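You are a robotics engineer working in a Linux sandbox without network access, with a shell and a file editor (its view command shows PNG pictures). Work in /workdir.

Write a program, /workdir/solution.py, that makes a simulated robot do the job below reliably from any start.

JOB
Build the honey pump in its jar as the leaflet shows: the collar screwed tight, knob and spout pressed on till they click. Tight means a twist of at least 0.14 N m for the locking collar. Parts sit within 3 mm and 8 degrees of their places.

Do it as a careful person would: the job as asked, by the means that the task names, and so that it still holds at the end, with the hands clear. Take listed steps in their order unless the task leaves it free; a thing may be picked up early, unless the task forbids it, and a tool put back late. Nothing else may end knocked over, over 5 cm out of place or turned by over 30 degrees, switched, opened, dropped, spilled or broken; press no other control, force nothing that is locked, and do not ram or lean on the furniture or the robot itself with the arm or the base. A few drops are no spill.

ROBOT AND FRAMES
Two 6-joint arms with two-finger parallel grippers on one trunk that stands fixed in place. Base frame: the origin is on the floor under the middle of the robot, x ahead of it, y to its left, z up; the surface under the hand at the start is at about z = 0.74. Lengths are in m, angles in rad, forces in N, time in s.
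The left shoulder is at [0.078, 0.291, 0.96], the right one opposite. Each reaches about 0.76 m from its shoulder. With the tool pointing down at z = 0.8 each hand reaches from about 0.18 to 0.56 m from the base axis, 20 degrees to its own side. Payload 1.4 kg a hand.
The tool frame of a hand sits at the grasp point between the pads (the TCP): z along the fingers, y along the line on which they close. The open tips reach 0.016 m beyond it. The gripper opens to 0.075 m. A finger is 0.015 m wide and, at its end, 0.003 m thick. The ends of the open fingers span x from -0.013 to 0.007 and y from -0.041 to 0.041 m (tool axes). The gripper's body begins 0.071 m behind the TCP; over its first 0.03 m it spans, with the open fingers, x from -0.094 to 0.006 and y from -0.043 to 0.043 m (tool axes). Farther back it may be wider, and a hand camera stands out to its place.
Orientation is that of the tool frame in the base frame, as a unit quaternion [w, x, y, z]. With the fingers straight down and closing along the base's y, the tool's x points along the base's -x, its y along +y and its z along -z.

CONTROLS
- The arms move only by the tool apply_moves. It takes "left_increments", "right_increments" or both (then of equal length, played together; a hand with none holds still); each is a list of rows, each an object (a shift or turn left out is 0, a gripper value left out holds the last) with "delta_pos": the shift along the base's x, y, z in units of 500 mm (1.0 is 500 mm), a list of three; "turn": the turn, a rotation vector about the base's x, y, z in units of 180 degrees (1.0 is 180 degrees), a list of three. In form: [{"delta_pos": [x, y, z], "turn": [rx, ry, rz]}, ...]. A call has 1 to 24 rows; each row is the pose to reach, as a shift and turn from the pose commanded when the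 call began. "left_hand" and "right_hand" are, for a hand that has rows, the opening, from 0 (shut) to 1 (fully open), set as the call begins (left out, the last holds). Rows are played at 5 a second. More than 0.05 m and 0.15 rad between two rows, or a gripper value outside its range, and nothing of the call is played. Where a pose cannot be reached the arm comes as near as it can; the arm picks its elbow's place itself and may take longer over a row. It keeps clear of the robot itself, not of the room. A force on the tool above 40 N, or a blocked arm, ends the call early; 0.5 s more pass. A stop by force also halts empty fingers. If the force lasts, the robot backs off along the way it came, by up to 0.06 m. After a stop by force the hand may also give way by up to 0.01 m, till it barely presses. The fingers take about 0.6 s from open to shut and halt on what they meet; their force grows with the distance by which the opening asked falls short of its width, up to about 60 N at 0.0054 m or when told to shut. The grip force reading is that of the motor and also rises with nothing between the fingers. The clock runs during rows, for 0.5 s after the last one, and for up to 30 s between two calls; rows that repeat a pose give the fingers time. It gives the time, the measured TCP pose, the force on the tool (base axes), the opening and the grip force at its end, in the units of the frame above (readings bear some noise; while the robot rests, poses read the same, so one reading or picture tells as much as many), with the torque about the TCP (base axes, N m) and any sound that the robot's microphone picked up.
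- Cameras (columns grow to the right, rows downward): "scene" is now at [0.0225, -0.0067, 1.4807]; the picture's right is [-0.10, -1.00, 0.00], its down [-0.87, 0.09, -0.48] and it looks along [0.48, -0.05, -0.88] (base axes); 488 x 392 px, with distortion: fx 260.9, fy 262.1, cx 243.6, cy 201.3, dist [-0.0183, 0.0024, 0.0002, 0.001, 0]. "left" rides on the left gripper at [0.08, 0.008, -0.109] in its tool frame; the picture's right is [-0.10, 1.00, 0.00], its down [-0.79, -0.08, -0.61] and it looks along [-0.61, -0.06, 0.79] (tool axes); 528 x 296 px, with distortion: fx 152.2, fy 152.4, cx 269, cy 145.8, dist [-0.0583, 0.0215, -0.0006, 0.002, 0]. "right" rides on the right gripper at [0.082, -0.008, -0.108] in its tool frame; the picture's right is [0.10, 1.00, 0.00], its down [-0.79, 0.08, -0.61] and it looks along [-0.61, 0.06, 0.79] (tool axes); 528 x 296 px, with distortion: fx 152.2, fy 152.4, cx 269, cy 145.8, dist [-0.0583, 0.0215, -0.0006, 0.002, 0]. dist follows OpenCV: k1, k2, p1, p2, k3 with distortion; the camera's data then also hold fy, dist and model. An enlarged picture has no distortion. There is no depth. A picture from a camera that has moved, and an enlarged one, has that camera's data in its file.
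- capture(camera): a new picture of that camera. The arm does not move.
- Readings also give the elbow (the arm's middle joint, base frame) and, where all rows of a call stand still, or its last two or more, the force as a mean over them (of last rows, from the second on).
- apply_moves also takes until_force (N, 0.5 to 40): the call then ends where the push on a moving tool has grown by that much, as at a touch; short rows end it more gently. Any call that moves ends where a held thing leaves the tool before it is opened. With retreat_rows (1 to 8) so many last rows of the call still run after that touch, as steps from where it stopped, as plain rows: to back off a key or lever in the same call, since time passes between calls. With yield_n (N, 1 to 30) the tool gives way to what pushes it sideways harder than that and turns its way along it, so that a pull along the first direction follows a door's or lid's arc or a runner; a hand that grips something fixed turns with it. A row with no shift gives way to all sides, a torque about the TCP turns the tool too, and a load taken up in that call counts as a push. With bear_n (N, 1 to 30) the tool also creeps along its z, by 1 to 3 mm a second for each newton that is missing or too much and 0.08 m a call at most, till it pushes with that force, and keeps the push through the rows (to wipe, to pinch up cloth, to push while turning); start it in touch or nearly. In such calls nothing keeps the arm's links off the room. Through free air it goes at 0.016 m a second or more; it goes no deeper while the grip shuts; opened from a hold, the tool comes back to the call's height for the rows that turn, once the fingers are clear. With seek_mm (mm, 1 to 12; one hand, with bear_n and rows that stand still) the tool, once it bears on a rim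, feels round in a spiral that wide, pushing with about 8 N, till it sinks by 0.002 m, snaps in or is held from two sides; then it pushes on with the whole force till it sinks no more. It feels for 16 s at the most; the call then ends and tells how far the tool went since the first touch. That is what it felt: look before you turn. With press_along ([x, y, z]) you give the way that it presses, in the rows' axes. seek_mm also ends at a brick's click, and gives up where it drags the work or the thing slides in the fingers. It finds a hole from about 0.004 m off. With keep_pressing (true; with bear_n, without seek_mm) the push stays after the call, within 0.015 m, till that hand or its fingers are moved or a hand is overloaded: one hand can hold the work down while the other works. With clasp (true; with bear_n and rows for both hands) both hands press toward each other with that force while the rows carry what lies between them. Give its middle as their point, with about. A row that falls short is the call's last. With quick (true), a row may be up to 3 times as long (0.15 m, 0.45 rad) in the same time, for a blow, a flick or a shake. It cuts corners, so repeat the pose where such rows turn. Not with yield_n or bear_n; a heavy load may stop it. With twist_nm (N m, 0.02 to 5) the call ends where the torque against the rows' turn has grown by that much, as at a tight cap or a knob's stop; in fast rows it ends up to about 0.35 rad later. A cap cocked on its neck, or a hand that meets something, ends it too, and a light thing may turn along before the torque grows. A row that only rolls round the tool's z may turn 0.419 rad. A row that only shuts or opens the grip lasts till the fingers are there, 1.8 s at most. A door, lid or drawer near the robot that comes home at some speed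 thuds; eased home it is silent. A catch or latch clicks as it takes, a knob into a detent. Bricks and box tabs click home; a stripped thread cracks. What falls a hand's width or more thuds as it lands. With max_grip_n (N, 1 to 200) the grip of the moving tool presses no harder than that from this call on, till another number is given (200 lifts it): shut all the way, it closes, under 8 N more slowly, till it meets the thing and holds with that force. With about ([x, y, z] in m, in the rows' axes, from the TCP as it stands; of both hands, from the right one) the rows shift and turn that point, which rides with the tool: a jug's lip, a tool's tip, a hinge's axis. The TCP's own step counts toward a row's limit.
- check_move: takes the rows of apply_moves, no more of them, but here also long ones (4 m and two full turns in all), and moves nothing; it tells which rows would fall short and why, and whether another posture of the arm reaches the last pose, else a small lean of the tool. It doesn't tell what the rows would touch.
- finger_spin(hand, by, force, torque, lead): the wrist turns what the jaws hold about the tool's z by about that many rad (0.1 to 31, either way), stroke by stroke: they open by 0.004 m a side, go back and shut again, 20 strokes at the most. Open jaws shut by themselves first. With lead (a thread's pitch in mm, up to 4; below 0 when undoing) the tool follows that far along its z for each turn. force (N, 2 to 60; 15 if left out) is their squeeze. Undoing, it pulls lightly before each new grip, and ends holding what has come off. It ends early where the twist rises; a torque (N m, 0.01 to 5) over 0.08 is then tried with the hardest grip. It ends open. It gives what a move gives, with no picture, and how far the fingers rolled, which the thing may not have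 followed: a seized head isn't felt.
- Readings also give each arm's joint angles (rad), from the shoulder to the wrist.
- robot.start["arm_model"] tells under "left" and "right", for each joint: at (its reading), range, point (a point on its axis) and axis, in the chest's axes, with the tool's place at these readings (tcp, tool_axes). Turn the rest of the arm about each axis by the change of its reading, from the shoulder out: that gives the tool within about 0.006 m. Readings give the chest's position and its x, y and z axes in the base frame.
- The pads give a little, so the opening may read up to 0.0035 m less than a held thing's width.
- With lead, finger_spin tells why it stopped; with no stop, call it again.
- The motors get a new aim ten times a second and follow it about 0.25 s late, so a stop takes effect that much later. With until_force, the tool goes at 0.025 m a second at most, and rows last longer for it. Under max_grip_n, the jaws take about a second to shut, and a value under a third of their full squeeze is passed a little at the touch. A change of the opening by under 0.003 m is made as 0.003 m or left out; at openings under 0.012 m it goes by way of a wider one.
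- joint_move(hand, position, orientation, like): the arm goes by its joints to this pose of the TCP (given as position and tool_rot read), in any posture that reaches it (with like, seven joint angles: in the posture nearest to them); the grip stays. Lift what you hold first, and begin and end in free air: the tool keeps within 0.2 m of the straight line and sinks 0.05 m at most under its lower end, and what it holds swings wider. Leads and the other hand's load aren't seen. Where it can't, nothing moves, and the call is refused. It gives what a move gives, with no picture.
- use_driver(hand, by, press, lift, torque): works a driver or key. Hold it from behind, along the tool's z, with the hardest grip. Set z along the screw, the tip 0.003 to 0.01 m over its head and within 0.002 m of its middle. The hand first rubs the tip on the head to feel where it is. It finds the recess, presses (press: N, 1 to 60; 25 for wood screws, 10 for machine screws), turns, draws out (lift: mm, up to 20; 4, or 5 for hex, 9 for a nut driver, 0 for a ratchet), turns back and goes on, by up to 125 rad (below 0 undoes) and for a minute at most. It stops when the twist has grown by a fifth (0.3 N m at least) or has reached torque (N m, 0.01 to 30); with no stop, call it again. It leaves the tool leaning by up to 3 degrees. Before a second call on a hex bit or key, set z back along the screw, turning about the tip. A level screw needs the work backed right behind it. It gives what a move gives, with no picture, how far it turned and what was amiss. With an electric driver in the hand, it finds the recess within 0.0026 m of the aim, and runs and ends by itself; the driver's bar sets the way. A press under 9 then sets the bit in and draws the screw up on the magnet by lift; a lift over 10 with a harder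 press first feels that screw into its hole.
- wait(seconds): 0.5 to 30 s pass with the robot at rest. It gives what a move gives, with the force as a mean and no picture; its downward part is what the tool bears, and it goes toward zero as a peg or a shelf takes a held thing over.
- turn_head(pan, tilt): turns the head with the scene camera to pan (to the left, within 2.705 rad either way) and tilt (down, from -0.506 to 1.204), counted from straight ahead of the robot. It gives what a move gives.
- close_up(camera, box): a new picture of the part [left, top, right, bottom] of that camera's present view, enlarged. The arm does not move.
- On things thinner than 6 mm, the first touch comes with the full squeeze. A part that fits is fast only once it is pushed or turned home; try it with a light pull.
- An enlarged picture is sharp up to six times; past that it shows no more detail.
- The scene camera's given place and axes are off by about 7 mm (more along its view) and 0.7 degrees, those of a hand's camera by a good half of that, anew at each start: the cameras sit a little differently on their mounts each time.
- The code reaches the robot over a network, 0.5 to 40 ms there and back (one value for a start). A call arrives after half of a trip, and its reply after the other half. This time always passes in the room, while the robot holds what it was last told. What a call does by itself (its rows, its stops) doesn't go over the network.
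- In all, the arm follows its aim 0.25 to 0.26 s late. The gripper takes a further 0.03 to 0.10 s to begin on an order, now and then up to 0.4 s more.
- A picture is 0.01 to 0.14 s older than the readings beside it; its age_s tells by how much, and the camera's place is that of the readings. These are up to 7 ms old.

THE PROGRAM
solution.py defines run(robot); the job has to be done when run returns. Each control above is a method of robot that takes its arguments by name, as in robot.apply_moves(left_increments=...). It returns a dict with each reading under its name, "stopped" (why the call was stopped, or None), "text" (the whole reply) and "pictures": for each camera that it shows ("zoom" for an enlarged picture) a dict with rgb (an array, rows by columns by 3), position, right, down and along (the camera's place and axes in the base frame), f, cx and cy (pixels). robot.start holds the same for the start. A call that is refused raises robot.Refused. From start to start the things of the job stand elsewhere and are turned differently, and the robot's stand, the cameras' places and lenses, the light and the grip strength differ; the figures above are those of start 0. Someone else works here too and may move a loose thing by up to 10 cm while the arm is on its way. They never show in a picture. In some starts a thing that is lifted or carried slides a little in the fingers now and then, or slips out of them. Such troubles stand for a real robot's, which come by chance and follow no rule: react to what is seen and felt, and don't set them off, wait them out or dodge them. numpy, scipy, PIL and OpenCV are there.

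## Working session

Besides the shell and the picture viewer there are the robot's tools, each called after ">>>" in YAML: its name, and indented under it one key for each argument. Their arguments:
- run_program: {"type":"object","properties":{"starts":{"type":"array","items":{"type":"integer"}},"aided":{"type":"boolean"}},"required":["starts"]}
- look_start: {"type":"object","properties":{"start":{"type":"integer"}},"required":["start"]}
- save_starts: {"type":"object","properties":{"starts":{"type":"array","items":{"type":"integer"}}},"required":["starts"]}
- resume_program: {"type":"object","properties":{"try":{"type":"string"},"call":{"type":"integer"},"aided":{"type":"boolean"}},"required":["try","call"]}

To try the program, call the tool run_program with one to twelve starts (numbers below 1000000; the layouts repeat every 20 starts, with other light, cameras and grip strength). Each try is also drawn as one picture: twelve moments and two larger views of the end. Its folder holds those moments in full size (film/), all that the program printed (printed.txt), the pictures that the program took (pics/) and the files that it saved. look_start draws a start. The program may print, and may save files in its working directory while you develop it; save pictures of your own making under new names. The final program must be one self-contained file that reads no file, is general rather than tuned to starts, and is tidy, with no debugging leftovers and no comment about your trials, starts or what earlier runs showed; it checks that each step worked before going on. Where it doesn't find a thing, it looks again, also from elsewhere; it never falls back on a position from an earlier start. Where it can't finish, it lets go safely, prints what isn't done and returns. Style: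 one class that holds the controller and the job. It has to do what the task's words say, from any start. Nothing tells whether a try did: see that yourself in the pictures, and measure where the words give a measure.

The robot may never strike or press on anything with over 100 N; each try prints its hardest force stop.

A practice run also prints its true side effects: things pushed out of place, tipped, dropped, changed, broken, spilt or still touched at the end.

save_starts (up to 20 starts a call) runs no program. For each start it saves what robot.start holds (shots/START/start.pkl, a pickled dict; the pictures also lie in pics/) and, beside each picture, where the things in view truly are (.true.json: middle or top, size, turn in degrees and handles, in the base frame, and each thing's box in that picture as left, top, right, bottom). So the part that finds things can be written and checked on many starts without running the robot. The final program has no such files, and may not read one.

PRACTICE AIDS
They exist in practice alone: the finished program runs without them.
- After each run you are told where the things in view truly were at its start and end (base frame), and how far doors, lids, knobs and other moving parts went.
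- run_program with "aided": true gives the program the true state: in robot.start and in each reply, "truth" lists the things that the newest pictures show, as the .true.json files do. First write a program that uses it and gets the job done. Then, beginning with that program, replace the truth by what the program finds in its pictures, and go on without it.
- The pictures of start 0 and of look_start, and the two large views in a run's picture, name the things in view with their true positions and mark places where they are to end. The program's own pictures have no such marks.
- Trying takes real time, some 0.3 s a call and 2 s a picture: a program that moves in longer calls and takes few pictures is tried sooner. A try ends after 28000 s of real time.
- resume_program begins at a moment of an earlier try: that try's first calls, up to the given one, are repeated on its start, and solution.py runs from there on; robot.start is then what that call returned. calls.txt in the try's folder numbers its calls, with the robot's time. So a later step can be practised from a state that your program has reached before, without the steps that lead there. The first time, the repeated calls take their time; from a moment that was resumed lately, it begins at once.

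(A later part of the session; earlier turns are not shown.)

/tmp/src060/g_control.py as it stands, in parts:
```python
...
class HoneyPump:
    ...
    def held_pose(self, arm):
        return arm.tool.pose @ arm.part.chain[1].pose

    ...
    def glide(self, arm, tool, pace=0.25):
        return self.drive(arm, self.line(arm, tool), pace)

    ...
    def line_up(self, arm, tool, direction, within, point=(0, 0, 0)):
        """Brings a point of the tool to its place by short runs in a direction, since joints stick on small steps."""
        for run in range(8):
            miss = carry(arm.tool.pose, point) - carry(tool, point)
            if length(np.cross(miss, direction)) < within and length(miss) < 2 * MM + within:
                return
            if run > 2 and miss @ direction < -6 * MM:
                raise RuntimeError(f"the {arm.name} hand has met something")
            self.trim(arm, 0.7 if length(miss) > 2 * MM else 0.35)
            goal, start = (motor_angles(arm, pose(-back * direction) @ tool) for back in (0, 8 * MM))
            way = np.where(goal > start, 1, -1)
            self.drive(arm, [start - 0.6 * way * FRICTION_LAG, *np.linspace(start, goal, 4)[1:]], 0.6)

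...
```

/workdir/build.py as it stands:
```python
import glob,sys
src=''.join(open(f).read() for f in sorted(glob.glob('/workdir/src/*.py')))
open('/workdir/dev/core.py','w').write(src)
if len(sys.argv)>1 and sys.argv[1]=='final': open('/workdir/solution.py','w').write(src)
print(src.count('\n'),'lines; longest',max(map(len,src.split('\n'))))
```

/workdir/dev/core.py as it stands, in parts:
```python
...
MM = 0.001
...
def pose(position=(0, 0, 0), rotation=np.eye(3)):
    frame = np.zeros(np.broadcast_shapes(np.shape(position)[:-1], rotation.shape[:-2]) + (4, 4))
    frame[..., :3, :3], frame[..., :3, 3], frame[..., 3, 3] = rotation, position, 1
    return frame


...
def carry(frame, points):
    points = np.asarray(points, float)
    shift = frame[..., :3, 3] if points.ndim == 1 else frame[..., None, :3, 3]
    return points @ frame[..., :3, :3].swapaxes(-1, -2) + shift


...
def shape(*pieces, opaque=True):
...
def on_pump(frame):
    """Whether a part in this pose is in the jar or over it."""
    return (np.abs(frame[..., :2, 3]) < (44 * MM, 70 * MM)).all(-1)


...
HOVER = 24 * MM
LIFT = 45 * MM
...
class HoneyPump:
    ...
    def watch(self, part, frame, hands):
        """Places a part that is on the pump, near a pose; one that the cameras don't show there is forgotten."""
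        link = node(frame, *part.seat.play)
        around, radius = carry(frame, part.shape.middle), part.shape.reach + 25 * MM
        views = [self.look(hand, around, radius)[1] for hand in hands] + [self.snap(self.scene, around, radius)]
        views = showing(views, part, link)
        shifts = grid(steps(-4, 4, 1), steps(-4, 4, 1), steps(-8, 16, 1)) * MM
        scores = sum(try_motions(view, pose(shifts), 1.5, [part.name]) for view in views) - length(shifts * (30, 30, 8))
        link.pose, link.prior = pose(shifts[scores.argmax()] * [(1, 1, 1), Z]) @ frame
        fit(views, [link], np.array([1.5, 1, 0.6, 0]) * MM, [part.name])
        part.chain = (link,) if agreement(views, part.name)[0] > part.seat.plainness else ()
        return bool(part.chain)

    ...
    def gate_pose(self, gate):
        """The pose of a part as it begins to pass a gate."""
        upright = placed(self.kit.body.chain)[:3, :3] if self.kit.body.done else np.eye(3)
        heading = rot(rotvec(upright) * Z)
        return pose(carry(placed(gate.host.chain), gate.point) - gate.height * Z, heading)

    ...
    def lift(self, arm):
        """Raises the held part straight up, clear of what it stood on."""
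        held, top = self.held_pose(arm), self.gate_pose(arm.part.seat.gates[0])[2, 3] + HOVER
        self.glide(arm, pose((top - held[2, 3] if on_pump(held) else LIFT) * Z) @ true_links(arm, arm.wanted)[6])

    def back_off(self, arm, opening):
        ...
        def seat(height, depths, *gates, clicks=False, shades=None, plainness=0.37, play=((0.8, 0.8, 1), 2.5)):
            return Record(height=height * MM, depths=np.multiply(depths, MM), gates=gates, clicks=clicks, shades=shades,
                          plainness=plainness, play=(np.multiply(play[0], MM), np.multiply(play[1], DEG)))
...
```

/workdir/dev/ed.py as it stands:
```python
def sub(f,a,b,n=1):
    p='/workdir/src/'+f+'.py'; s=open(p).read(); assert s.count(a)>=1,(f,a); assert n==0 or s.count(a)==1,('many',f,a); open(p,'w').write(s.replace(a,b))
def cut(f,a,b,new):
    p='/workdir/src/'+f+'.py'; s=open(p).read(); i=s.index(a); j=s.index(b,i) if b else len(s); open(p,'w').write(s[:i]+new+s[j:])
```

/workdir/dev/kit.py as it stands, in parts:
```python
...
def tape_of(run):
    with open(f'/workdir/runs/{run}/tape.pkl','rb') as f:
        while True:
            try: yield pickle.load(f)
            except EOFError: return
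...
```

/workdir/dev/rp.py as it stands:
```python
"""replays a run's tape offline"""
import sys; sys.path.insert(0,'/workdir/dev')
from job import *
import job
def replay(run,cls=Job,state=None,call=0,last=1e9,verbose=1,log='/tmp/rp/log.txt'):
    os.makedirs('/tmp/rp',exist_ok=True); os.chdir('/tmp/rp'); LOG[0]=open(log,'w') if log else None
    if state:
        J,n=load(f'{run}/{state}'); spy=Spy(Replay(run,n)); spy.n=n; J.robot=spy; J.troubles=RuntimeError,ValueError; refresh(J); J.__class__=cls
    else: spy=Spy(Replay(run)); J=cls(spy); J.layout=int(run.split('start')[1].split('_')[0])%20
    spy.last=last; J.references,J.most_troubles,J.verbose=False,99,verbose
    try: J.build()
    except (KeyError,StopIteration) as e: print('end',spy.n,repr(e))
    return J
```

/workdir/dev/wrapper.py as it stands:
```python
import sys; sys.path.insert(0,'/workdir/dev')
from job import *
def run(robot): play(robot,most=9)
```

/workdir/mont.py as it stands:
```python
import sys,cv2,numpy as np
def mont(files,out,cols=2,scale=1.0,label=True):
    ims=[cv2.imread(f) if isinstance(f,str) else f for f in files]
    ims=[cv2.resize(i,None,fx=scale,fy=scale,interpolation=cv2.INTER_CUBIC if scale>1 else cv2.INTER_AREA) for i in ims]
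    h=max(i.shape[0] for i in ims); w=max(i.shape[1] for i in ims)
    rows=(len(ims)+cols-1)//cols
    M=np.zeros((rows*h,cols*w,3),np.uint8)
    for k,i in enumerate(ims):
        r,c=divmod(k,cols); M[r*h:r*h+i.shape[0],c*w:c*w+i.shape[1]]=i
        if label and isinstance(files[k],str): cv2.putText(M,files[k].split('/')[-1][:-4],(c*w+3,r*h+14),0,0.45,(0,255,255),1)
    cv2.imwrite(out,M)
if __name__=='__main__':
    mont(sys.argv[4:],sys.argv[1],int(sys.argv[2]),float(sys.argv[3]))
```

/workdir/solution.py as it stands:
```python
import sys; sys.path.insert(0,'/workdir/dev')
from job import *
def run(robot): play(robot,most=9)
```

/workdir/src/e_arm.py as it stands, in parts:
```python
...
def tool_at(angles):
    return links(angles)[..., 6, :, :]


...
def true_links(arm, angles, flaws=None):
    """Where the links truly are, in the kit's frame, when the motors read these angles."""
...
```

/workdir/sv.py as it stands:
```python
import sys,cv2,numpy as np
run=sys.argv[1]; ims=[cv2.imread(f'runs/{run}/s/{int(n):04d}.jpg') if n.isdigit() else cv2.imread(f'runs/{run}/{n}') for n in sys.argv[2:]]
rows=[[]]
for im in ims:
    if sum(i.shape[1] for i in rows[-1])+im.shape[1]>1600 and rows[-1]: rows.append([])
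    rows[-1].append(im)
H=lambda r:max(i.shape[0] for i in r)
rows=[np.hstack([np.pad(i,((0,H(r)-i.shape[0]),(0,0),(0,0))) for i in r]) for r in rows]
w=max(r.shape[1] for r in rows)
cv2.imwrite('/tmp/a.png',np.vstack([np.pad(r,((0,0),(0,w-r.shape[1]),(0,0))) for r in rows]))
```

```bash
cd /workdir && cp dev/wrapper.py solution.py && ./lg 060_start122 185 520 175
```

```text
[187] peer second ball True n 73 spot 21 rim 165 ratio 0.12
[187] DONE install_second_ball t=226
[196] confirm spring left 0.18 agree 0.43 3.5/-0 [0. -0.3 -2.1 0.2 -0.9 -140.5]
[196] plan spring left [6.38 1.72] w 22.0 tilt 38 head -5 at [170.9 194.6 -3.] [-1. 0.01 -0.] 22s
[201] confirm spring left 0.25 agree 0.51 3.7/-0 [-0. -0.2 -0.3 0.2 -0. 2.2]
[203] line_up 1 [-0.1 1.6 5.] -> [-0.9 1.1 0.4]
[209] line_up 5 [0.1 0.8 2.] -> [-1. -0.1 1.2]
[211] grasp 22.0 -> [21.8 21.5] 16N
[216] measure spring slip [0.8 0. -2.6 -0.7 3.3 -0.6] at [165.4 193.5 27.4] [-57.1 0.2] agree [0.59 0.5]
[220] put spring left tilt 49 head -89 30.0 cost 3.8
[229] measure spring slip [-1.9 -0.4 2.3 2.2 -5.6 -1.] at [0.1 24.3 131.5] [-0.9 -5.4] agree [0.52 0.5 0.49] host [0.2 -0.1 4.3] [0. -0. 0.]
[234] line_up 4 [1.8 -5. -4.8] -> [0.7 0.4 8.]
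[234] TROUBLE install_spring RuntimeError('the left hand has met something') line_up < align < put < install
[242] set_down True [42.3 258.9 12.9] [-0.94 -0.34 0.] ()
[252] confirm spring left 0.15 agree 0.36 139.5/-0 [-1.9 1.8 2.6 -0.4 -0.2 3.3]
[252] plan spring left [5.35 1.08] w 22.0 tilt 45 head 16 at [39.2 259.7 11.] [-0.94 -0.33 -0.] 1s
[257] confirm spring left 0.31 agree 0.54 138.1/-0 [-0.1 -0.6 -1.4 -0.2 0. 1.9]
[261] grasp 22.0 -> [21.8 21.5] 16N
[266] measure spring slip [0. -0.6 0.1 -1. 3.9 -0.7] at [36.9 260.2 47.7] [-53.6 -19.5] agree [0.6 0.]
[270] put spring left tilt 41 head -88 30.0 cost 3.4
[279] measure spring slip [-1.3 0.3 0.2 1.1 -3.6 0.6] at [2.4 27.9 140.5] [-1.7 -3.8] agree [0.51 0.6 0.45] host [0.2 0.1 4.3] [0. -0. 0.6]
[283] line_up 3 [-1.3 -2. -0.3] -> [1. -1.1 7.1]
[283] TROUBLE install_spring RuntimeError('the left hand has met something') line_up < align < put < install
[291] set_down True [100.1 193.1 12.5] [-1. 0. -0.] ()
[301] confirm spring left 0.34 agree 0.56 72.8/-0 [-1.2 1.1 59. -179.7 2.1 0.4]
[301] plan spring left [5.4 0.88] w 22.0 tilt 45 head 2 at [41.1 194.2 11.] [1. 0. 0.] 1s
[306] confirm spring left 0.32 agree 0.53 72.9/-0 [-0. -0. -0.1 0. -0. 2.5]
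[309] line_up 1 [2.1 -2.3 1.] -> [0.6 0.4 0.7]
[311] grasp 22.0 -> [21.8 21.5] 16N
[316] measure spring slip [-1.5 -0.5 1.2 -0.6 1.8 -0.4] at [39. 195.1 48.2] [57.2 1.1] agree [0.54 0.]
[320] put spring left tilt 43 head -89 30.0 cost 3.7
[329] measure spring slip [0.2 0.1 -0.7 0.2 -2.1 0.8] at [0.2 22.8 197.9] [1.1 1.9] agree [0.57 0.63 0.53] host [0.2 0.1 4.3] [0.1 -0. 0.3]
[338] line_up 8 [-1. 0.9 -5.5] -> [1.3 0.4 1.5]
[344] measure spring slip [-1.3 -0.8 -1.2 -1.4 0.3 1.6] at [2.4 22.8 177.9] [0.7 -0.1] agree [0.54 0.62 0.57] host [0. -0. 4.3] [0. -0.1 0.3]
[346] line_up 2 [3.2 2.9 1.6] -> [-0.1 0. 1.6]
[352] measure spring slip [1.4 0.7 1.1 -0.5 -0.4 0.3] at [-1.5 17.8 178.3] [-0.2 0.1] agree [0.55 0.62 0.53] host [0.2 -0. 4.3] [0.1 -0.1 0.1]
[356] line_up 4 [-1.7 -2. 2.] -> [-0.6 -0. -0.5]
[361] measure spring slip [-1.3 -0.5 -1. -0.3 0.2 1.] at [0.7 21.8 175.9] [0.2 -0.2] agree [0.52 0.63 0.56] host [0.1 0.1 4.3] [0.1 -0.1 0.2]
[365] line_up 4 [1. 1.7 -0.4] -> [0.2 -0.6 0.7]
[367] !! ['the left tool went since the first touch: [-0.0112, 0.0013, -0.0034]'] 
[375] measure spring slip [2. 0.6 -2. -0.4 -1.5 1.] at [-0.3 21.2 188.5] [0.1 1.2] agree [0.53 0.64 0.49] host [0. -0.6 4.3] [0. -0.1 0.2]
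[384] line_up 8 [-0.2 1. -1.5] -> [-0.4 0.8 0.1]
[390] measure spring slip [-0.1 -0.6 -0.1 -0.8 -0.2 1.1] at [0.3 20.2 176.4] [-0.1 0.4] agree [0.51 0.62 0.5] host [-0. -0.8 4.3] [0. -0.1 0.3]
[392] !! ['left hand out of reach, approached as far as the arm can: row 3 (row 3: joint 6 at its end (1 is at the shoulder); short by 0.012 m and 0.017 rad)'] [array([-0.21, 
[394] !! ['left hand out of reach, approached as far as the arm can: row 4 (row 4: joint 6 at its end (1 is at the shoulder); short by 0.011 m and 0.017 rad)'] [array([-0.21, 
[395] line_up 5 [0.5 1.4 0.1] -> [-1.2 3. 6.7]
[395] TROUBLE install_spring RuntimeError('the left hand has met something') line_up < align < put < install
[397] route left 0.022 False 1.8s [-0.21 0.96 1.13 0.74 -0.81 -2.06] [-0.78 0.6 1.95 0.67 0.8 1.39] [-0. 30.]
[397] route left 0.008 False 2.3s [-0.21 0.96 1.13 0.74 -0.81 -2.06] [-0.78 0.6 1.95 0.67 0.8 1.39] [-0. 30.]
[397] route left 0.022 False 1.9s [-0.21 0.96 1.13 0.74 -0.81 -2.06] [0.81 0.06 1.55 1.38 -0. 0.01] [-0. 30.]
[397] route left 0.008 True 0.1s [-0.21 0.96 1.13 0.74 -0.81 -2.06] [0.81 0.06 1.55 1.38 -0. 0.01] [-0. 30.]
[408] measure spring slip [1.6 0.6 -0.5 -1. 21.1 -0.9] at [-324.1 477.3 274.8] [23.4 22.7] agree [0.55 0.6]
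[413] set_down True [-92.7 159.8 57.6] [-0. -0. -1.] (np.float64(inf),)
[418] confirm spring left 0.29 agree 0.52 238.4/-90 [0.8 -1.4 57.7 123.1 -131. 0.1]
[418] plan spring left [1.62 0.65] w 22.0 tilt 52 head 4 at [-94.1 160.9 0.] [0. 0. 1.] 1s
[423] confirm spring left 0.16 agree 0.49 237.3/-90 [-1.1 0. 0. 0. -0. 1.3]
[426] line_up 1 [1.8 -0.7 -0.2] -> [0.9 0.2 0.]
[428] grasp 22.0 -> [21.1 20.7] 17N
[433] measure spring slip [-0.8 -1.3 3.5 -1.8 1. 1.1] at [-94.5 161.2 43.1] [1.6 -1.6] agree [0.54 0.]
[437] put spring left tilt 54 head -32 30.0 cost 0.8
[438] !! ['stopped in row 7 (left hand): the held thing left the tool; the commanded pose is now the measured one'] 
[439] TROUBLE install_spring RuntimeError('the spring slipped out of the fingers') send < drive < follow < travel < put < install
[467] survey 8 spri 0.29 258.2/-0 | plun 0.60 1.6/0 | lid 0.77 0.4/0 | coll 0.53 1.2/0 | ring 1.23 0.7/0 | knob 1.39 0.5/-9 | spou 0.70 1.8/0
[471] confirm spring left 0.26 agree 0.49 261.8/-0 [-0.2 -0.4 4.8 -0.1 -0. -91.4]
[471] plan spring left [2.73 1.16] w 22.0 tilt 25 head -90 at [-96.8 137.1 11.] [-0.41 -0.91 0.] 1s
[476] confirm spring left 0.33 agree 0.66 261.6/-0 [-0.3 0.2 0.3 -0. -0.1 -6.8]
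[480] grasp 22.0 -> [21.1 20.7] 17N
[485] measure spring slip [1.6 0. -1.7 -2. 1.8 0.5] at [-95.9 136.2 60.] [-24.6 -51.7] agree [0.63 0.63]
[489] put spring left tilt 69 head -47 30.0 cost 0.8
[498] measure spring slip [0.5 -0.4 -0.4 -1.2 -0.1 -0.7] at [-1. 18.7 196.5] [-0.1 -0.5] agree [0.55 0.65 0.54] host [-0.6 -0.6 4.3] [0. -0.1 0.8]
[503] line_up 4 [0.6 -1. -0.3] -> [0.1 -0.3 -2.]
[508] measure spring slip [0.2 0.3 -0.6 -0.8 -0.4 -0.2] at [-0.3 20.5 174.7] [0.3 -0.2] agree [0.52 0.6 0.56] host [-0.9 -0.9 4.4] [0. -0.1 0.8]
[510] line_up 2 [1.4 1.3 -1.7] -> [-0.4 -0.3 -0.2]
[515] measure spring slip [-0.1 -0.3 0.2 -1.5 0.1 -0.6] at [-1.4 18.7 176.3] [-0.1 -0.1] agree [0.55 0.61 0.55] host [-0.8 -0.8 4.4] [0.1 -0.1 0.8]
[517] in, offset [0.9 2.3 -28.9] helpers 1
```

```bash
cd /workdir && python3 sv.py 060_start122 229 279 390 && cd dev && export OMP_NUM_THREADS=1 OPENBLAS_NUM_THREADS=1 && python3 - <<'E'
import sys; sys.path.insert(0,'/workdir/dev')
from kit import *
np.set_printoptions(precision=3,suppress=True,linewidth=200)
for n,(name,kw,r) in enumerate(tape_of('060_start122')):
    if (220<=n<=236 or 278<=n<=285 or 390<=n<=396) and 'time_s' in r: print(n,name[:5],len(kw.get('left_increments',[])),len(kw.get('right_increments',[])),(np.array(r['left_position'])*1e3).round(1),r['left_wrist_force'],np.array(r['left_joint angles']),'reach' in r['text'])
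    if n>400: break
E
```

```text
221 apply 24 0 [574.3  54.2 952.4] [-0.4, 0.2, -0.1] [0.188 0.963 0.    0.869 0.948 0.819 1.665] False
222 apply 4 0 [565.2  43.3 938.5] [-0.3, 0.7, 0.6] [0.197 1.007 0.    0.881 1.005 0.712 1.897] False
223 apply 0 19 [565.   43.2 938.2] [0.3, -0.2, 0.5] [0.197 1.007 0.    0.881 1.005 0.712 1.897] False
224 wait 0 0 [564.9  43.  938. ] [-0.4, -0.4, -0.9] [0.197 1.009 0.    0.881 1.005 0.712 1.897] False
230 apply 8 0 [568.2  41.6 922.7] [3.7, -0.4, -0.5] [0.183 1.098 0.    0.834 0.984 0.6   1.847] False
231 apply 6 0 [564.1  45.  924.7] [-0.3, -0.1, 0.5] [0.18  1.094 0.    0.827 1.035 0.602 1.841] False
232 apply 6 0 [565.3  45.5 921. ] [1.0, -0.1, -1.1] [0.178 1.093 0.    0.845 1.007 0.602 1.845] False
233 apply 6 0 [566.6  46.9 927.7] [1.3, 0.6, 0.1] [0.176 1.084 0.    0.836 1.016 0.606 1.843] False
234 apply 6 0 [567.8  46.7 935.6] [1.6, -1.3, -0.1] [0.175 1.084 0.    0.806 1.04  0.602 1.838] False
235 apply 3 0 [567.7  46.7 944.1] [0.6, -0.8, -0.7] [0.175 1.08  0.    0.777 1.075 0.606 1.838] False
236 apply 0 18 [567.7  46.5 944.5] [-0.8, 0.8, -0.4] [0.176 1.08  0.    0.775 1.075 0.606 1.838] False
280 apply 6 0 [566.1  42.9 933.5] [2.5, -0.5, -0.3] [0.209 1.047 0.    0.77  1.115 0.794 1.897] False
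281 apply 6 0 [566.9  42.5 938. ] [1.6, 0.0, 0.3] [0.211 1.047 0.    0.752 1.127 0.798 1.895] False
282 apply 6 0 [566.1  43.7 931.3] [-1.8, 0.3, -1.3] [0.208 1.051 0.    0.773 1.115 0.789 1.899] False
283 apply 6 0 [568.1  44.2 940.9] [1.2, 0.1, 0.3] [0.206 1.051 0.    0.737 1.138 0.791 1.895] False
284 apply 4 0 [567.5  44.2 944.1] [-2.2, -0.4, -0.4] [0.208 1.058 0.    0.707 1.171 0.796 1.895] False
285 apply 0 19 [567.9  45.1 944.6] [0.2, 0.0, -0.5] [0.204 1.058 0.    0.707 1.171 0.796 1.895] False
391 apply 6 0 [565.8  43.9 930.5] [-0.6, 0.5, 0.6] [0.208 0.923 0.    1.049 0.864 0.77  2.051] False
392 apply 6 0 [565.9  44.5 938.7] [-1.1, 0.0, -0.6] [0.206 0.915 0.    1.035 0.883 0.764 2.051] True
393 joint 0 0 [564.9  43.3 938.7] [1.5, -0.3, -1.0] [0.208 0.915 0.    1.035 0.881 0.764 2.044] False
394 apply 6 0 [564.9  43.5 937.3] [-2.2, 0.1, -0.4] [0.208 0.916 0.    1.037 0.885 0.768 2.054] True
395 joint 0 0 [564.5  43.6 938.5] [-1.5, -0.1, -0.3] [0.208 0.916 0.    1.031 0.892 0.766 2.044] False
396 apply 7 0 [565.6  41.8 897.2] [1.1, 0.6, 0.5] [0.211 0.96  0.    1.122 0.745 0.764 2.056] False
```

View /tmp/a.png

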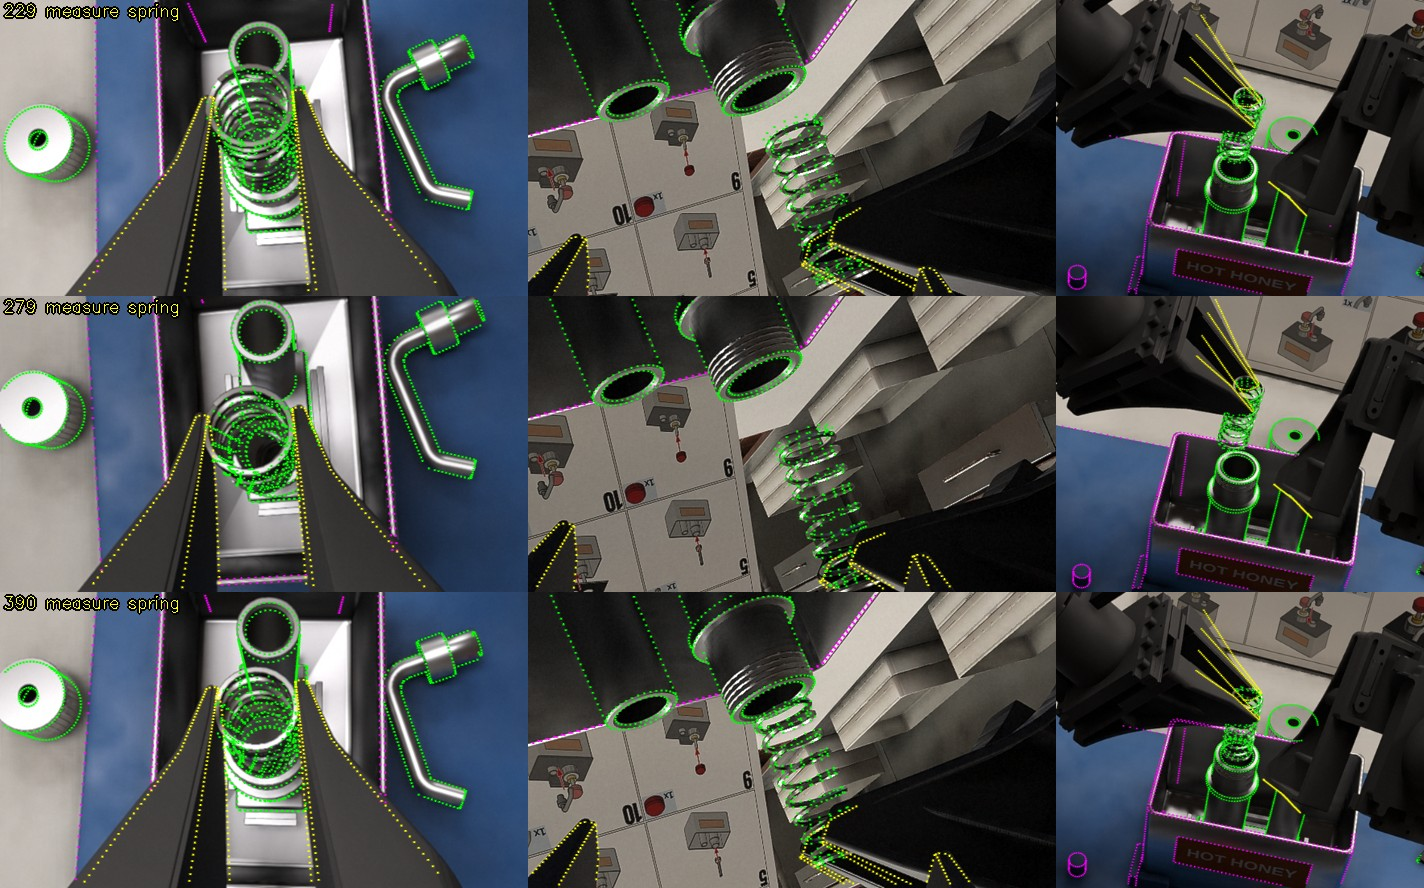

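```bash
cd /workdir/dev && export OMP_NUM_THREADS=1 OPENBLAS_NUM_THREADS=1 && cat > /tmp/t10.py <<'E'
import sys; sys.path.insert(0,'/workdir/dev')
from rp import *
import job
job.save_state=lambda *a: None
np.set_printoptions(precision=0,suppress=True,linewidth=200)
f=lambda v:' '.join('%4.0f'%x for x in v*1e3)
class C(Job):
    def shot(s,*a,**k): pass
    def trim(s,arm,share): s.tr=share*np.clip(arm.angles-arm.wanted,-.06,.06); super().trim(arm,share)
    def line_up(s,*a,**k):
        s.inl=True
        try: super().line_up(*a,**k)
        finally: s.inl=False
    def drive(s,arm,route,*a,**k):
        q0=arm.angles; r=super().drive(arm,route,*a,**k)
        if getattr(s,'inl',0): print(s.robot.n,'trim',f(s.tr),'| goal-start',f(route[-1]-route[0]),'| moved',f(arm.angles-q0),'| err',f(arm.angles-arm.wanted),'| z',f((tool_at(arm.angles)-tool_at(arm.wanted))[:3,3]))
        return r
replay(sys.argv[1],C,sys.argv[2],last=int(sys.argv[3]))
E
python3 /tmp/t10.py 060_start122 second_ball 392
```

```text
203 trim    2   -8    4    3   -3    1 | goal-start    3   46  -54   17   -5    4 | moved   -0    5    9  -12   -3   -4 | err    3   -7   14   -8   -5   -1 | z   -1    1    0
205 trim    1   -6    9   -6   -2   -3 | goal-start    3   56  -76   28   -5    4 | moved    0   15  -32   17    1    7 | err    3    5  -18    9   -2    3 | z    2    1    2
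206 trim    2    4  -13    7   -2    2 | goal-start    3   56  -76   28   -5    4 | moved   -3  -15   32  -17    5   -4 | err   -1  -10   14   -7    1   -3 | z   -0   -0    2
207 trim   -1   -7   10   -5    1   -2 | goal-start    3   56  -76   28   -5    4 | moved   -3    5  -11    8    1    4 | err    0   -5    3    1    2    4 | z    0    1    2
208 trim    0   -2    1    0    1    1 | goal-start    3   56  -76   28   -5    4 | moved    1    0    2   -4   -3    2 | err    2   -5    5   -3   -1    4 | z    0    1    2
209 trim    1   -2    2   -1   -0    1 | goal-start    3   56  -76   28   -5    4 | moved    0   -1    1    6   -2   -9 | err    0   -6    6    3   -1   -5 | z   -1   -0    1
231 trim   -2    2   13  -33   -4   -5 | goal-start   -3   13   30  -34    5   -4 | moved    5    0  -17   60    2    9 | err   -3    4    3   14   -3    0 | z   -3   -1   -3
232 trim   -2    3    2   10   -2    0 | goal-start   -3   13   30  -34    5   -4 | moved    1   -0   16  -26    0   -4 | err   -2    4   19  -12   -3   -3 | z   -2   -1   -7
233 trim   -1    3   13   -8   -2   -2 | goal-start   -3   13   30  -34    5   -4 | moved    3  -13   -1    0    3    1 | err    1   -9   18  -11   -0   -1 | z   -1    1    0
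234 trim    0   -3    6   -4   -0   -0 | goal-start   -3   13   30  -34    5   -4 | moved    0    5  -40   34   -2    8 | err    1   -5  -21   23   -2    7 | z    0    1    8
Trouble: the left hand has met something.
281 trim    0   -3    7   -5    0   -2 | goal-start   -2  -10   41  -39    5   -4 | moved   -1   -1  -17   11    3    1 | err   -5   -5   -7    4    4   -2 | z   -0   -2    4
282 trim   -4   -4   -5    3    3   -1 | goal-start   -2  -10   41  -39    5   -4 | moved    3    6   17  -10  -10   -1 | err   -1    1   10   -6   -6   -4 | z   -1   -1   -2
283 trim   -0    1    7   -4   -4   -3 | goal-start   -2  -10   41  -39    5   -4 | moved    2    1  -38   26    1    5 | err   -0    2  -27   19   -5    2 | z    1   -1    7
Trouble: the left hand has met something.
309 trim    0    3   -6   -1    3    1 | goal-start    5   39  -38    7   -7    6 | moved    7   -4    6    4   -8   -6 | err    2   -1   -2    3   -4   -4 | z    1    0    1
331 trim    1    3    8   -5    2    0 | goal-start   -2    9   37  -37    5   -4 | moved   -4   -8    4   -0   -2   -4 | err   -3   -5   15   -7    1   -3 | z   -2   -1   -2
332 trim   -2   -3   11   -5    1   -2 | goal-start   -2    9   37  -37    5   -4 | moved   -3    6  -23    6   -4    1 | err   -2    1   -8   -1   -3   -1 | z    1   -1    2
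333 trim   -1    1   -5   -1   -2   -1 | goal-start   -2    9   37  -37    5   -4 | moved    1   -2    1    7    2    6 | err    0   -0   -6    6   -1    4 | z   -0   -0    2
334 trim    0   -0   -4    4   -1    3 | goal-start   -2    9   37  -37    5   -4 | moved    2    5    7   -5    0   -5 | err    1    4    1    1   -1   -2 | z   -0    0   -3
335 trim    1    3    1    0   -1   -2 | goal-start   -2    9   37  -37    5   -4 | moved   -0   -5    4   -1    2   -1 | err   -3   -1    5    0    1   -2 | z   -1   -1   -1
336 trim   -2   -0    4    0    1   -1 | goal-start   -2    9   37  -37    5   -4 | moved    1   -2  -12    0   -1   -5 | err   -1   -3   -6    1   -0   -6 | z    1   -1    3
337 trim   -1   -2   -4    0   -0   -4 | goal-start   -2    9   37  -37    5   -4 | moved    2   -1   17   -5    2   11 | err   -0   -4   11   -4    2    5 | z   -1    0   -1
338 trim   -0   -1    4   -2    1    2 | goal-start   -2    9   37  -37    5   -4 | moved    1    3  -16    5   -0   -1 | err    1   -0   -6    1    2    2 | z    1    0    2
345 trim    1   -0   -4    1    1    2 | goal-start   -3   12   33  -35    5   -4 | moved   -5  -45  107  -81    6  -52 | err    4    8    1    2   -3    7 | z   -0    2   -4
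346 trim    3    5    1    1   -2    5 | goal-start   -3   12   33  -35    5   -4 | moved   -7  -17   12  -13   -1  -15 | err    1   -9   14  -11   -3   -7 | z   -0    0    2
353 trim    1   -7   11   -9   -2   -5 | goal-start   -3   12   32  -35    5   -4 | moved    2    2    2   -5    1    3 | err   -3   -1   -1    2    2   -1 | z   -1   -1    0
354 trim   -2   -1   -0    2    1   -0 | goal-start   -3   12   32  -35    5   -4 | moved    2   -3   18  -12    3    2 | err   -2   -4   18  -10    4    0 | z   -2   -1   -3
355 trim   -2   -3   12   -7    3    0 | goal-start   -3   12   32  -35    5   -4 | moved    4    9  -33   18   -6    3 | err   -0    6  -15    8   -2    3 | z    1   -1    2
356 trim   -0    4  -11    5   -1    2 | goal-start   -3   12   32  -35    5   -4 | moved    1   -1    8    0   -1   -3 | err    1    5   -7    8   -3   -1 | z   -0    0   -1
362 trim    0    2   -2    3   -1   -0 | goal-start   -3   13   31  -35    5   -4 | moved   -3  -15   35  -30    7  -29 | err    3    7   -4    4   -2    1 | z    1    1   -2
363 trim    2    5   -3    3   -1    1 | goal-start   -3   13   31  -35    5   -4 | moved   -6  -16    8   -5    3   -0 | err   -0   -8    3   -1    0    1 | z   -0    0    3
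364 trim   -0   -6    2   -1    0    1 | goal-start   -3   13   31  -35    5   -4 | moved    0    3   -1   -1    1   -2 | err    1   -5    2   -2    2   -1 | z    1    1    2
365 trim    1   -3    1   -1    1   -1 | goal-start   -3   13   31  -35    5   -4 | moved   -3    4   -4    2   -1    1 | err   -1   -0   -2    0    1    0 | z    0   -1    1
377 trim   -0    3   -7    7    2    2 | goal-start   -3   14   29  -34    5   -4 | moved   -1  -16   41  -41   -6  -16 | err   -1   -7   22  -20    1   -9 | z   -1   -0   -2
378 trim   -1   -5   15  -14    1   -6 | goal-start   -3   14   29  -34    5   -4 | moved   -0   16  -45   39   -1   12 | err   -2    9  -23   19    0    3 | z    1   -1    1
379 trim   -1    3   -8    7    0    1 | goal-start   -3   14   29  -34    5   -4 | moved    1   -6   29  -26   -1   -3 | err   -1    3    6   -7   -1   -1 | z   -0   -1   -3
380 trim   -1    2    4   -5   -1   -1 | goal-start   -3   14   29  -34    5   -4 | moved    1   -4   -3    6   -1    0 | err   -1   -1    3   -1   -2    0 | z   -1   -0    0
381 trim   -0   -0    1   -0   -1    0 | goal-start   -3   14   29  -34    5   -4 | moved    1   -2    5   -5    1   -0 | err   -1   -4    8   -6   -1   -0 | z   -1   -0   -0
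382 trim   -0   -1    3   -2   -0   -0 | goal-start   -3   14   29  -34    5   -4 | moved    1    3  -29   31    4    4 | err   -1   -0  -21   25    3    4 | z   -0   -0    5
383 trim   -1   -0  -14   17    2    3 | goal-start   -3   14   29  -34    5   -4 | moved    1    1   37  -47   -3   -7 | err   -1    1   17  -22   -0   -4 | z    0   -0   -4
384 trim   -1    0   12  -15   -0   -3 | goal-start   -3   14   29  -34    5   -4 | moved    3    3  -26   35    1    5 | err    1    3   -9   13    1    3 | z   -0    1    0
391 trim    0    1   -3    5    0    1 | goal-start   -3   15   27  -33    5   -4 | moved    1  -19   42  -34    2  -22 | err    4   15  -28   35   -1   20 | z   -0    2   -1
end 392 KeyError('last call')
```

```bash
cd /workdir && ./lg 060_start133 365 420 175; echo; ./lg 060_start125 835 935 150; echo; ./lg 060_start126 420 540 170
```

```text
[372] watch plunger 0.66 [0.7 20.7 84.3] [-0. -0. 1.] [0.66 0.7 0.62]
[372] DONE install_plunger t=501
[381] confirm lid right 0.32 agree 0.81 1.2/0 [0.1 0.4 0. 0. -0. 0.]
[381] plan lid right [5.93 2.21] w 48.8 tilt 30 head -91 at [71. -189.7 0.] [-0. -0. -90.9] 0s
[386] confirm lid right 0.32 agree 0.82 1.3/0 [-0.1 0.2 -0. -0. 0. 0.1]
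[391] line_up 3 [2.2 -0.8 2.3] -> [11.2 -0.3 21.8]
[391] TROUBLE install_lid RuntimeError('the right hand has met something') line_up < close_in < pick < bring < install
[402] confirm lid right 0.25 agree 0.54 1.5/0 [0.1 0.2 0. 0. -0. 0.1]
[402] plan lid right [9.63 0.72] w 9.5 tilt 30 head -1 at [71.4 -189.6 0.] [-0. -0. -90.7] 1s
[407] confirm lid right 0.10 agree 0.48 1.5/0 [-0. 0. -0. -0. 0. 0.2]
[410] line_up 2 [0.7 -3.4 2.4] -> [-0.4 -0.2 -0.8]
[413] grasp 9.5 -> [11.5 11.2] 50N
[418] measure lid slip [-3.8 -0.3 0.3 -0.1 -0.7 -0.3] at [73.1 -189.3 43.] [-0.5 0.2] agree [0.74 0.85]

[837] line_up 4 [4.6 0.4 5.3] -> [-0.4 0.2 -0.1]
[842] measure spout slip [-0.8 -0.2 0.5 -1.1 2.4 -0.6] at [-1.4 -25.7 129.5] [-0.1 2.2] agree [0.57 0.68 0.57] host [-1.2 0.3 4.3] [-0.1 -0.1 -0.]
[845] in, offset [1. -0.9 -14.6] helpers 1
[846] glide 9 [2.2 -1.3 2.] F [-3.9, -0.9, 7.9] [0.09, -0.07, 0.0]
[847] glide 12 [2.3 -0.6 2.2] F [0.3, -1.1, 12.1] [0.03, -0.05, -0.02]
[848] glide 15 [2.2 -0.4 1.6] F [-0.5, -2.1, 14.8] [0.03, -0.09, 0.02]
[849] !! ['stopped in row 2 (right hand): the arm was blocked (hand on something outside); the commanded pose is now the measured one'] 
[850] glide 0.0 [0.8 0.8 2.7] F [-2.8, -0.5, 0.0] [-0.02, -0.03, -0.03]
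[859] watch spout 0.47 [-0.7 -25.4 110.2] [-0.7 -2. -1.9] [0.55 0.38 0.5]
[859] plan spout left [4.63 1.13] w 10.6 tilt 47 head -3 at [-0.7 -25.4 110.2] [-0.7 -2. -1.9] 0s
[866] watch spout 0.32 [-1.4 -25.8 103.4] [-1.6 -4. -1.6] [0.34 0.21]
[868] line_up 1 [-0.3 -0.9 3.5] -> [0.6 -0.2 1.5]
[873] grasp 10.6 -> [23.7 23.4 24.4] 0N
[873] TROUBLE install_spout RuntimeError('the fingers missed the part') grasp < pick < install
[883] watch spout 0.43 [-0.8 -24.9 109.9] [0.7 2.7 -1.9] [0.39 0.49]
[883] plan spout right [6.35 1.12] w 25.0 tilt 82 head 74 at [-0.8 -24.9 109.9] [0.7 2.7 -1.9] 6s
[890] watch spout 0.45 [0.2 -25.1 109.4] [-2.2 -1.7 -0.2] [0.48 0.43]
[894] grasp 25.0 -> [24.2 23.4] 54N
[895] glide 8 [2. 0.1 2.3] F [0.2, -0.8, 7.9] [0.0, 0.04, -0.03]
[896] glide 11 [2.7 -0. 2.5] F [0.6, 0.2, 10.2] [0.06, -0.03, 0.03]
[897] !! ['stopped in row 3 (right hand): the arm was blocked; the commanded pose is now the measured one'] 
[898] glide 0.0 [2.8 0.8 3.6] F [-0.4, -0.8, -1.4] [0.04, -0.04, 0.03]
[905] watch spout 0.46 [0.4 -25.8 109.3] [-1.9 -1.7 -0.9] [0.46 0.46]
[905] TROUBLE install_spout RuntimeError('the spout has not clicked') install
[917] watch spout 0.43 [-0.8 -25.7 110.3] [-1.2 0.2 -1.5] [0.41 0.46]
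[917] plan spout right [6.35 1.22] w 25.0 tilt 66 head 89 at [-0.8 -25.7 110.3] [-1.2 0.2 -1.5] 6s
[924] watch spout 0.51 [-0.7 -25.6 110.2] [-1. -1.5 -3.8] [0.53 0.49]
[928] grasp 25.0 -> [24.2 23.7] 54N
[929] glide 10 [2.1 1.6 1.9] F [0.0, -1.0, 9.9] [0.06, -0.03, -0.04]
[930] glide 13 [3.4 0.5 1.8] F [1.0, -0.7, 14.1] [0.06, 0.0, 0.04]
[931] !! ['heard: snap', 'stopped in row 3 (right hand): the arm was blocked; the commanded pose is now the measured one'] 
[932] glide 0.0 [2. 0.6 2.] F [0.1, -0.4, -1.7] [0.06, -0.13, 0.02]

[423] watch lid 0.81 [0.7 -0.5 91.2] [-0.3 -0.2 -0.4] [0.83 0.83 0.77]
[423] DONE install_lid t=537
[432] confirm collar right -0.21 agree 0.03 GONE
[457] survey 9 coll -1.00 False | ring 1.68 0.9/0 | knob 2.00 0.8/0 | spou 0.47 2.4/-2
[483] survey 17 coll 1.49 True | ring 2.76 0.9/0 | knob 2.00 0.8/0 | spou 0.53 2.6/-3
[487] confirm collar right 0.32 agree 0.46 [-0.1 -0.1 -0. -0. -0. -0.1]
[487] plan collar right [29.91 10.93] w 42.3 tilt 26 head 52 SKEW25 at [86.2 -55.8 0.] [0. 0. 1.] 9s
[487] plan_drag ('right', 'tilt 56 head 69', array([-31., -116., 0.])) 3s
[495] line_up 3 [1.9 2.4 21.7] -> [1.5 -0.1 1.5]
[500] glide 2.0 [-1. -1.9 -7.8] F [-0.6, 1.1, 0.2] [0.01, -0.01, 0.02]
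[526] survey 8 coll 0.55 True | ring 1.74 0.9/0 | knob 1.92 0.8/0 | spou 0.58 2.5/-3
[530] confirm collar right 0.29 agree 0.43 [0.1 -0.3 -0. 0. 0. 20.6]
[530] plan collar right [6.3 3.54] w 42.3 tilt 52 head 86 at [76.3 -87.4 0.] [0. 0. 1.] 1s
[535] confirm collar right 0.18 agree 0.45 [-0.1 0.1 0. 0. -0. 0.]
```

```bash
cd /workdir/dev && export OMP_NUM_THREADS=1 OPENBLAS_NUM_THREADS=1 && cat > /tmp/e5.py <<'E'
import sys; sys.path.insert(0,'/workdir/dev')
from ed import sub, cut
sub('g_control','''        for run in range(8):
            miss''','''        held_back = 0
        for _ in range(8):
            miss''')
sub('g_control','''            if run > 2 and miss @ direction < -6 * MM:
''','''            held_back = (held_back + 1) * (miss @ direction < -6 * MM)
            if held_back > 3:
''')
sub('k_handle','''        held, top = self.held_pose(arm), self.gate_pose(arm.part.seat.gates[0])[2, 3] + HOVER
        self.glide(arm, pose((top - held[2, 3] if on_pump(held) else LIFT) * Z) @ true_links(arm, arm.wanted)[6])
''','''        held, middle = self.held_pose(arm), arm.part.shape.middle
        depth = (carry(self.gate_pose(arm.part.seat.gates[0]), middle) - carry(held, middle))[2]
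        self.glide(arm, pose((max(depth + HOVER, 0) if on_pump(held) else LIFT) * Z) @ true_links(arm, arm.wanted)[6])
''')
sub('i_survey','''        link.pose, link.prior = pose(shifts''','''        scores -= 30 * np.maximum(part.seat.height - frame[2, 3] - shifts[:, 2], 0)
        link.pose, link.prior = pose(shifts''')
E
grep -c "held_back" ../src/g_control.py; python3 /tmp/e5.py && cd .. && python3 build.py; grep -H "slipped out" runs/*/log.txt | grep TROUBLE | sed 's/runs.//; s/.log.txt//; s/RuntimeError.*) //' | cut -c1-150
```

```text
0
2120 lines; longest 123
041_start1:[48] TROUBLE install_body send < drive < follow < travel < set_down < bring < install
050_start1:[228] TROUBLE install_plunger send < drive < follow < travel < put < install
051_start1:[732] TROUBLE install_ring send < drive < follow < travel < put < install
051_start1:[985] TROUBLE install_spout send < drive < glide < lift < bring < install
051_start14:[562] TROUBLE install_knob send < drive < follow < travel < put < install
051_start14:[651] TROUBLE install_spout send < drive < glide < lift < bring < install
054_start62:[260] TROUBLE install_plunger send < drive < follow < travel < put < install
054_start65:[49] TROUBLE install_body send < drive < glide < lift < bring < install
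054_start66:[856] TROUBLE install_spout send < drive < glide < lift < bring < install
054_start66:[898] TROUBLE install_spout send < drive < follow < travel < set_down < bring < install
054_start66:[983] TROUBLE install_spout send < drive < glide < lift < bring < install
054_start73:[395] TROUBLE install_lid send < drive < glide < lift < bring < install
058_start22:[55] TROUBLE install_body send < drive < glide < lift < bring < install
058_start22:[126] TROUBLE install_body send < drive < glide < lift < bring < install
058_start97:[58] TROUBLE install_body send < drive < glide < lift < bring < install
059_start104:[690] TROUBLE install_collar send < drive < follow < travel < put < install
059_start111:[371] TROUBLE install_lid send < drive < follow < travel < put < install
060_start101:[554] TROUBLE install_collar send < drive < follow < travel < put < install
060_start122:[439] TROUBLE install_spring send < drive < follow < travel < put < install
060_start122:[1129] TROUBLE install_spout send < drive < glide < lift < bring < install
```

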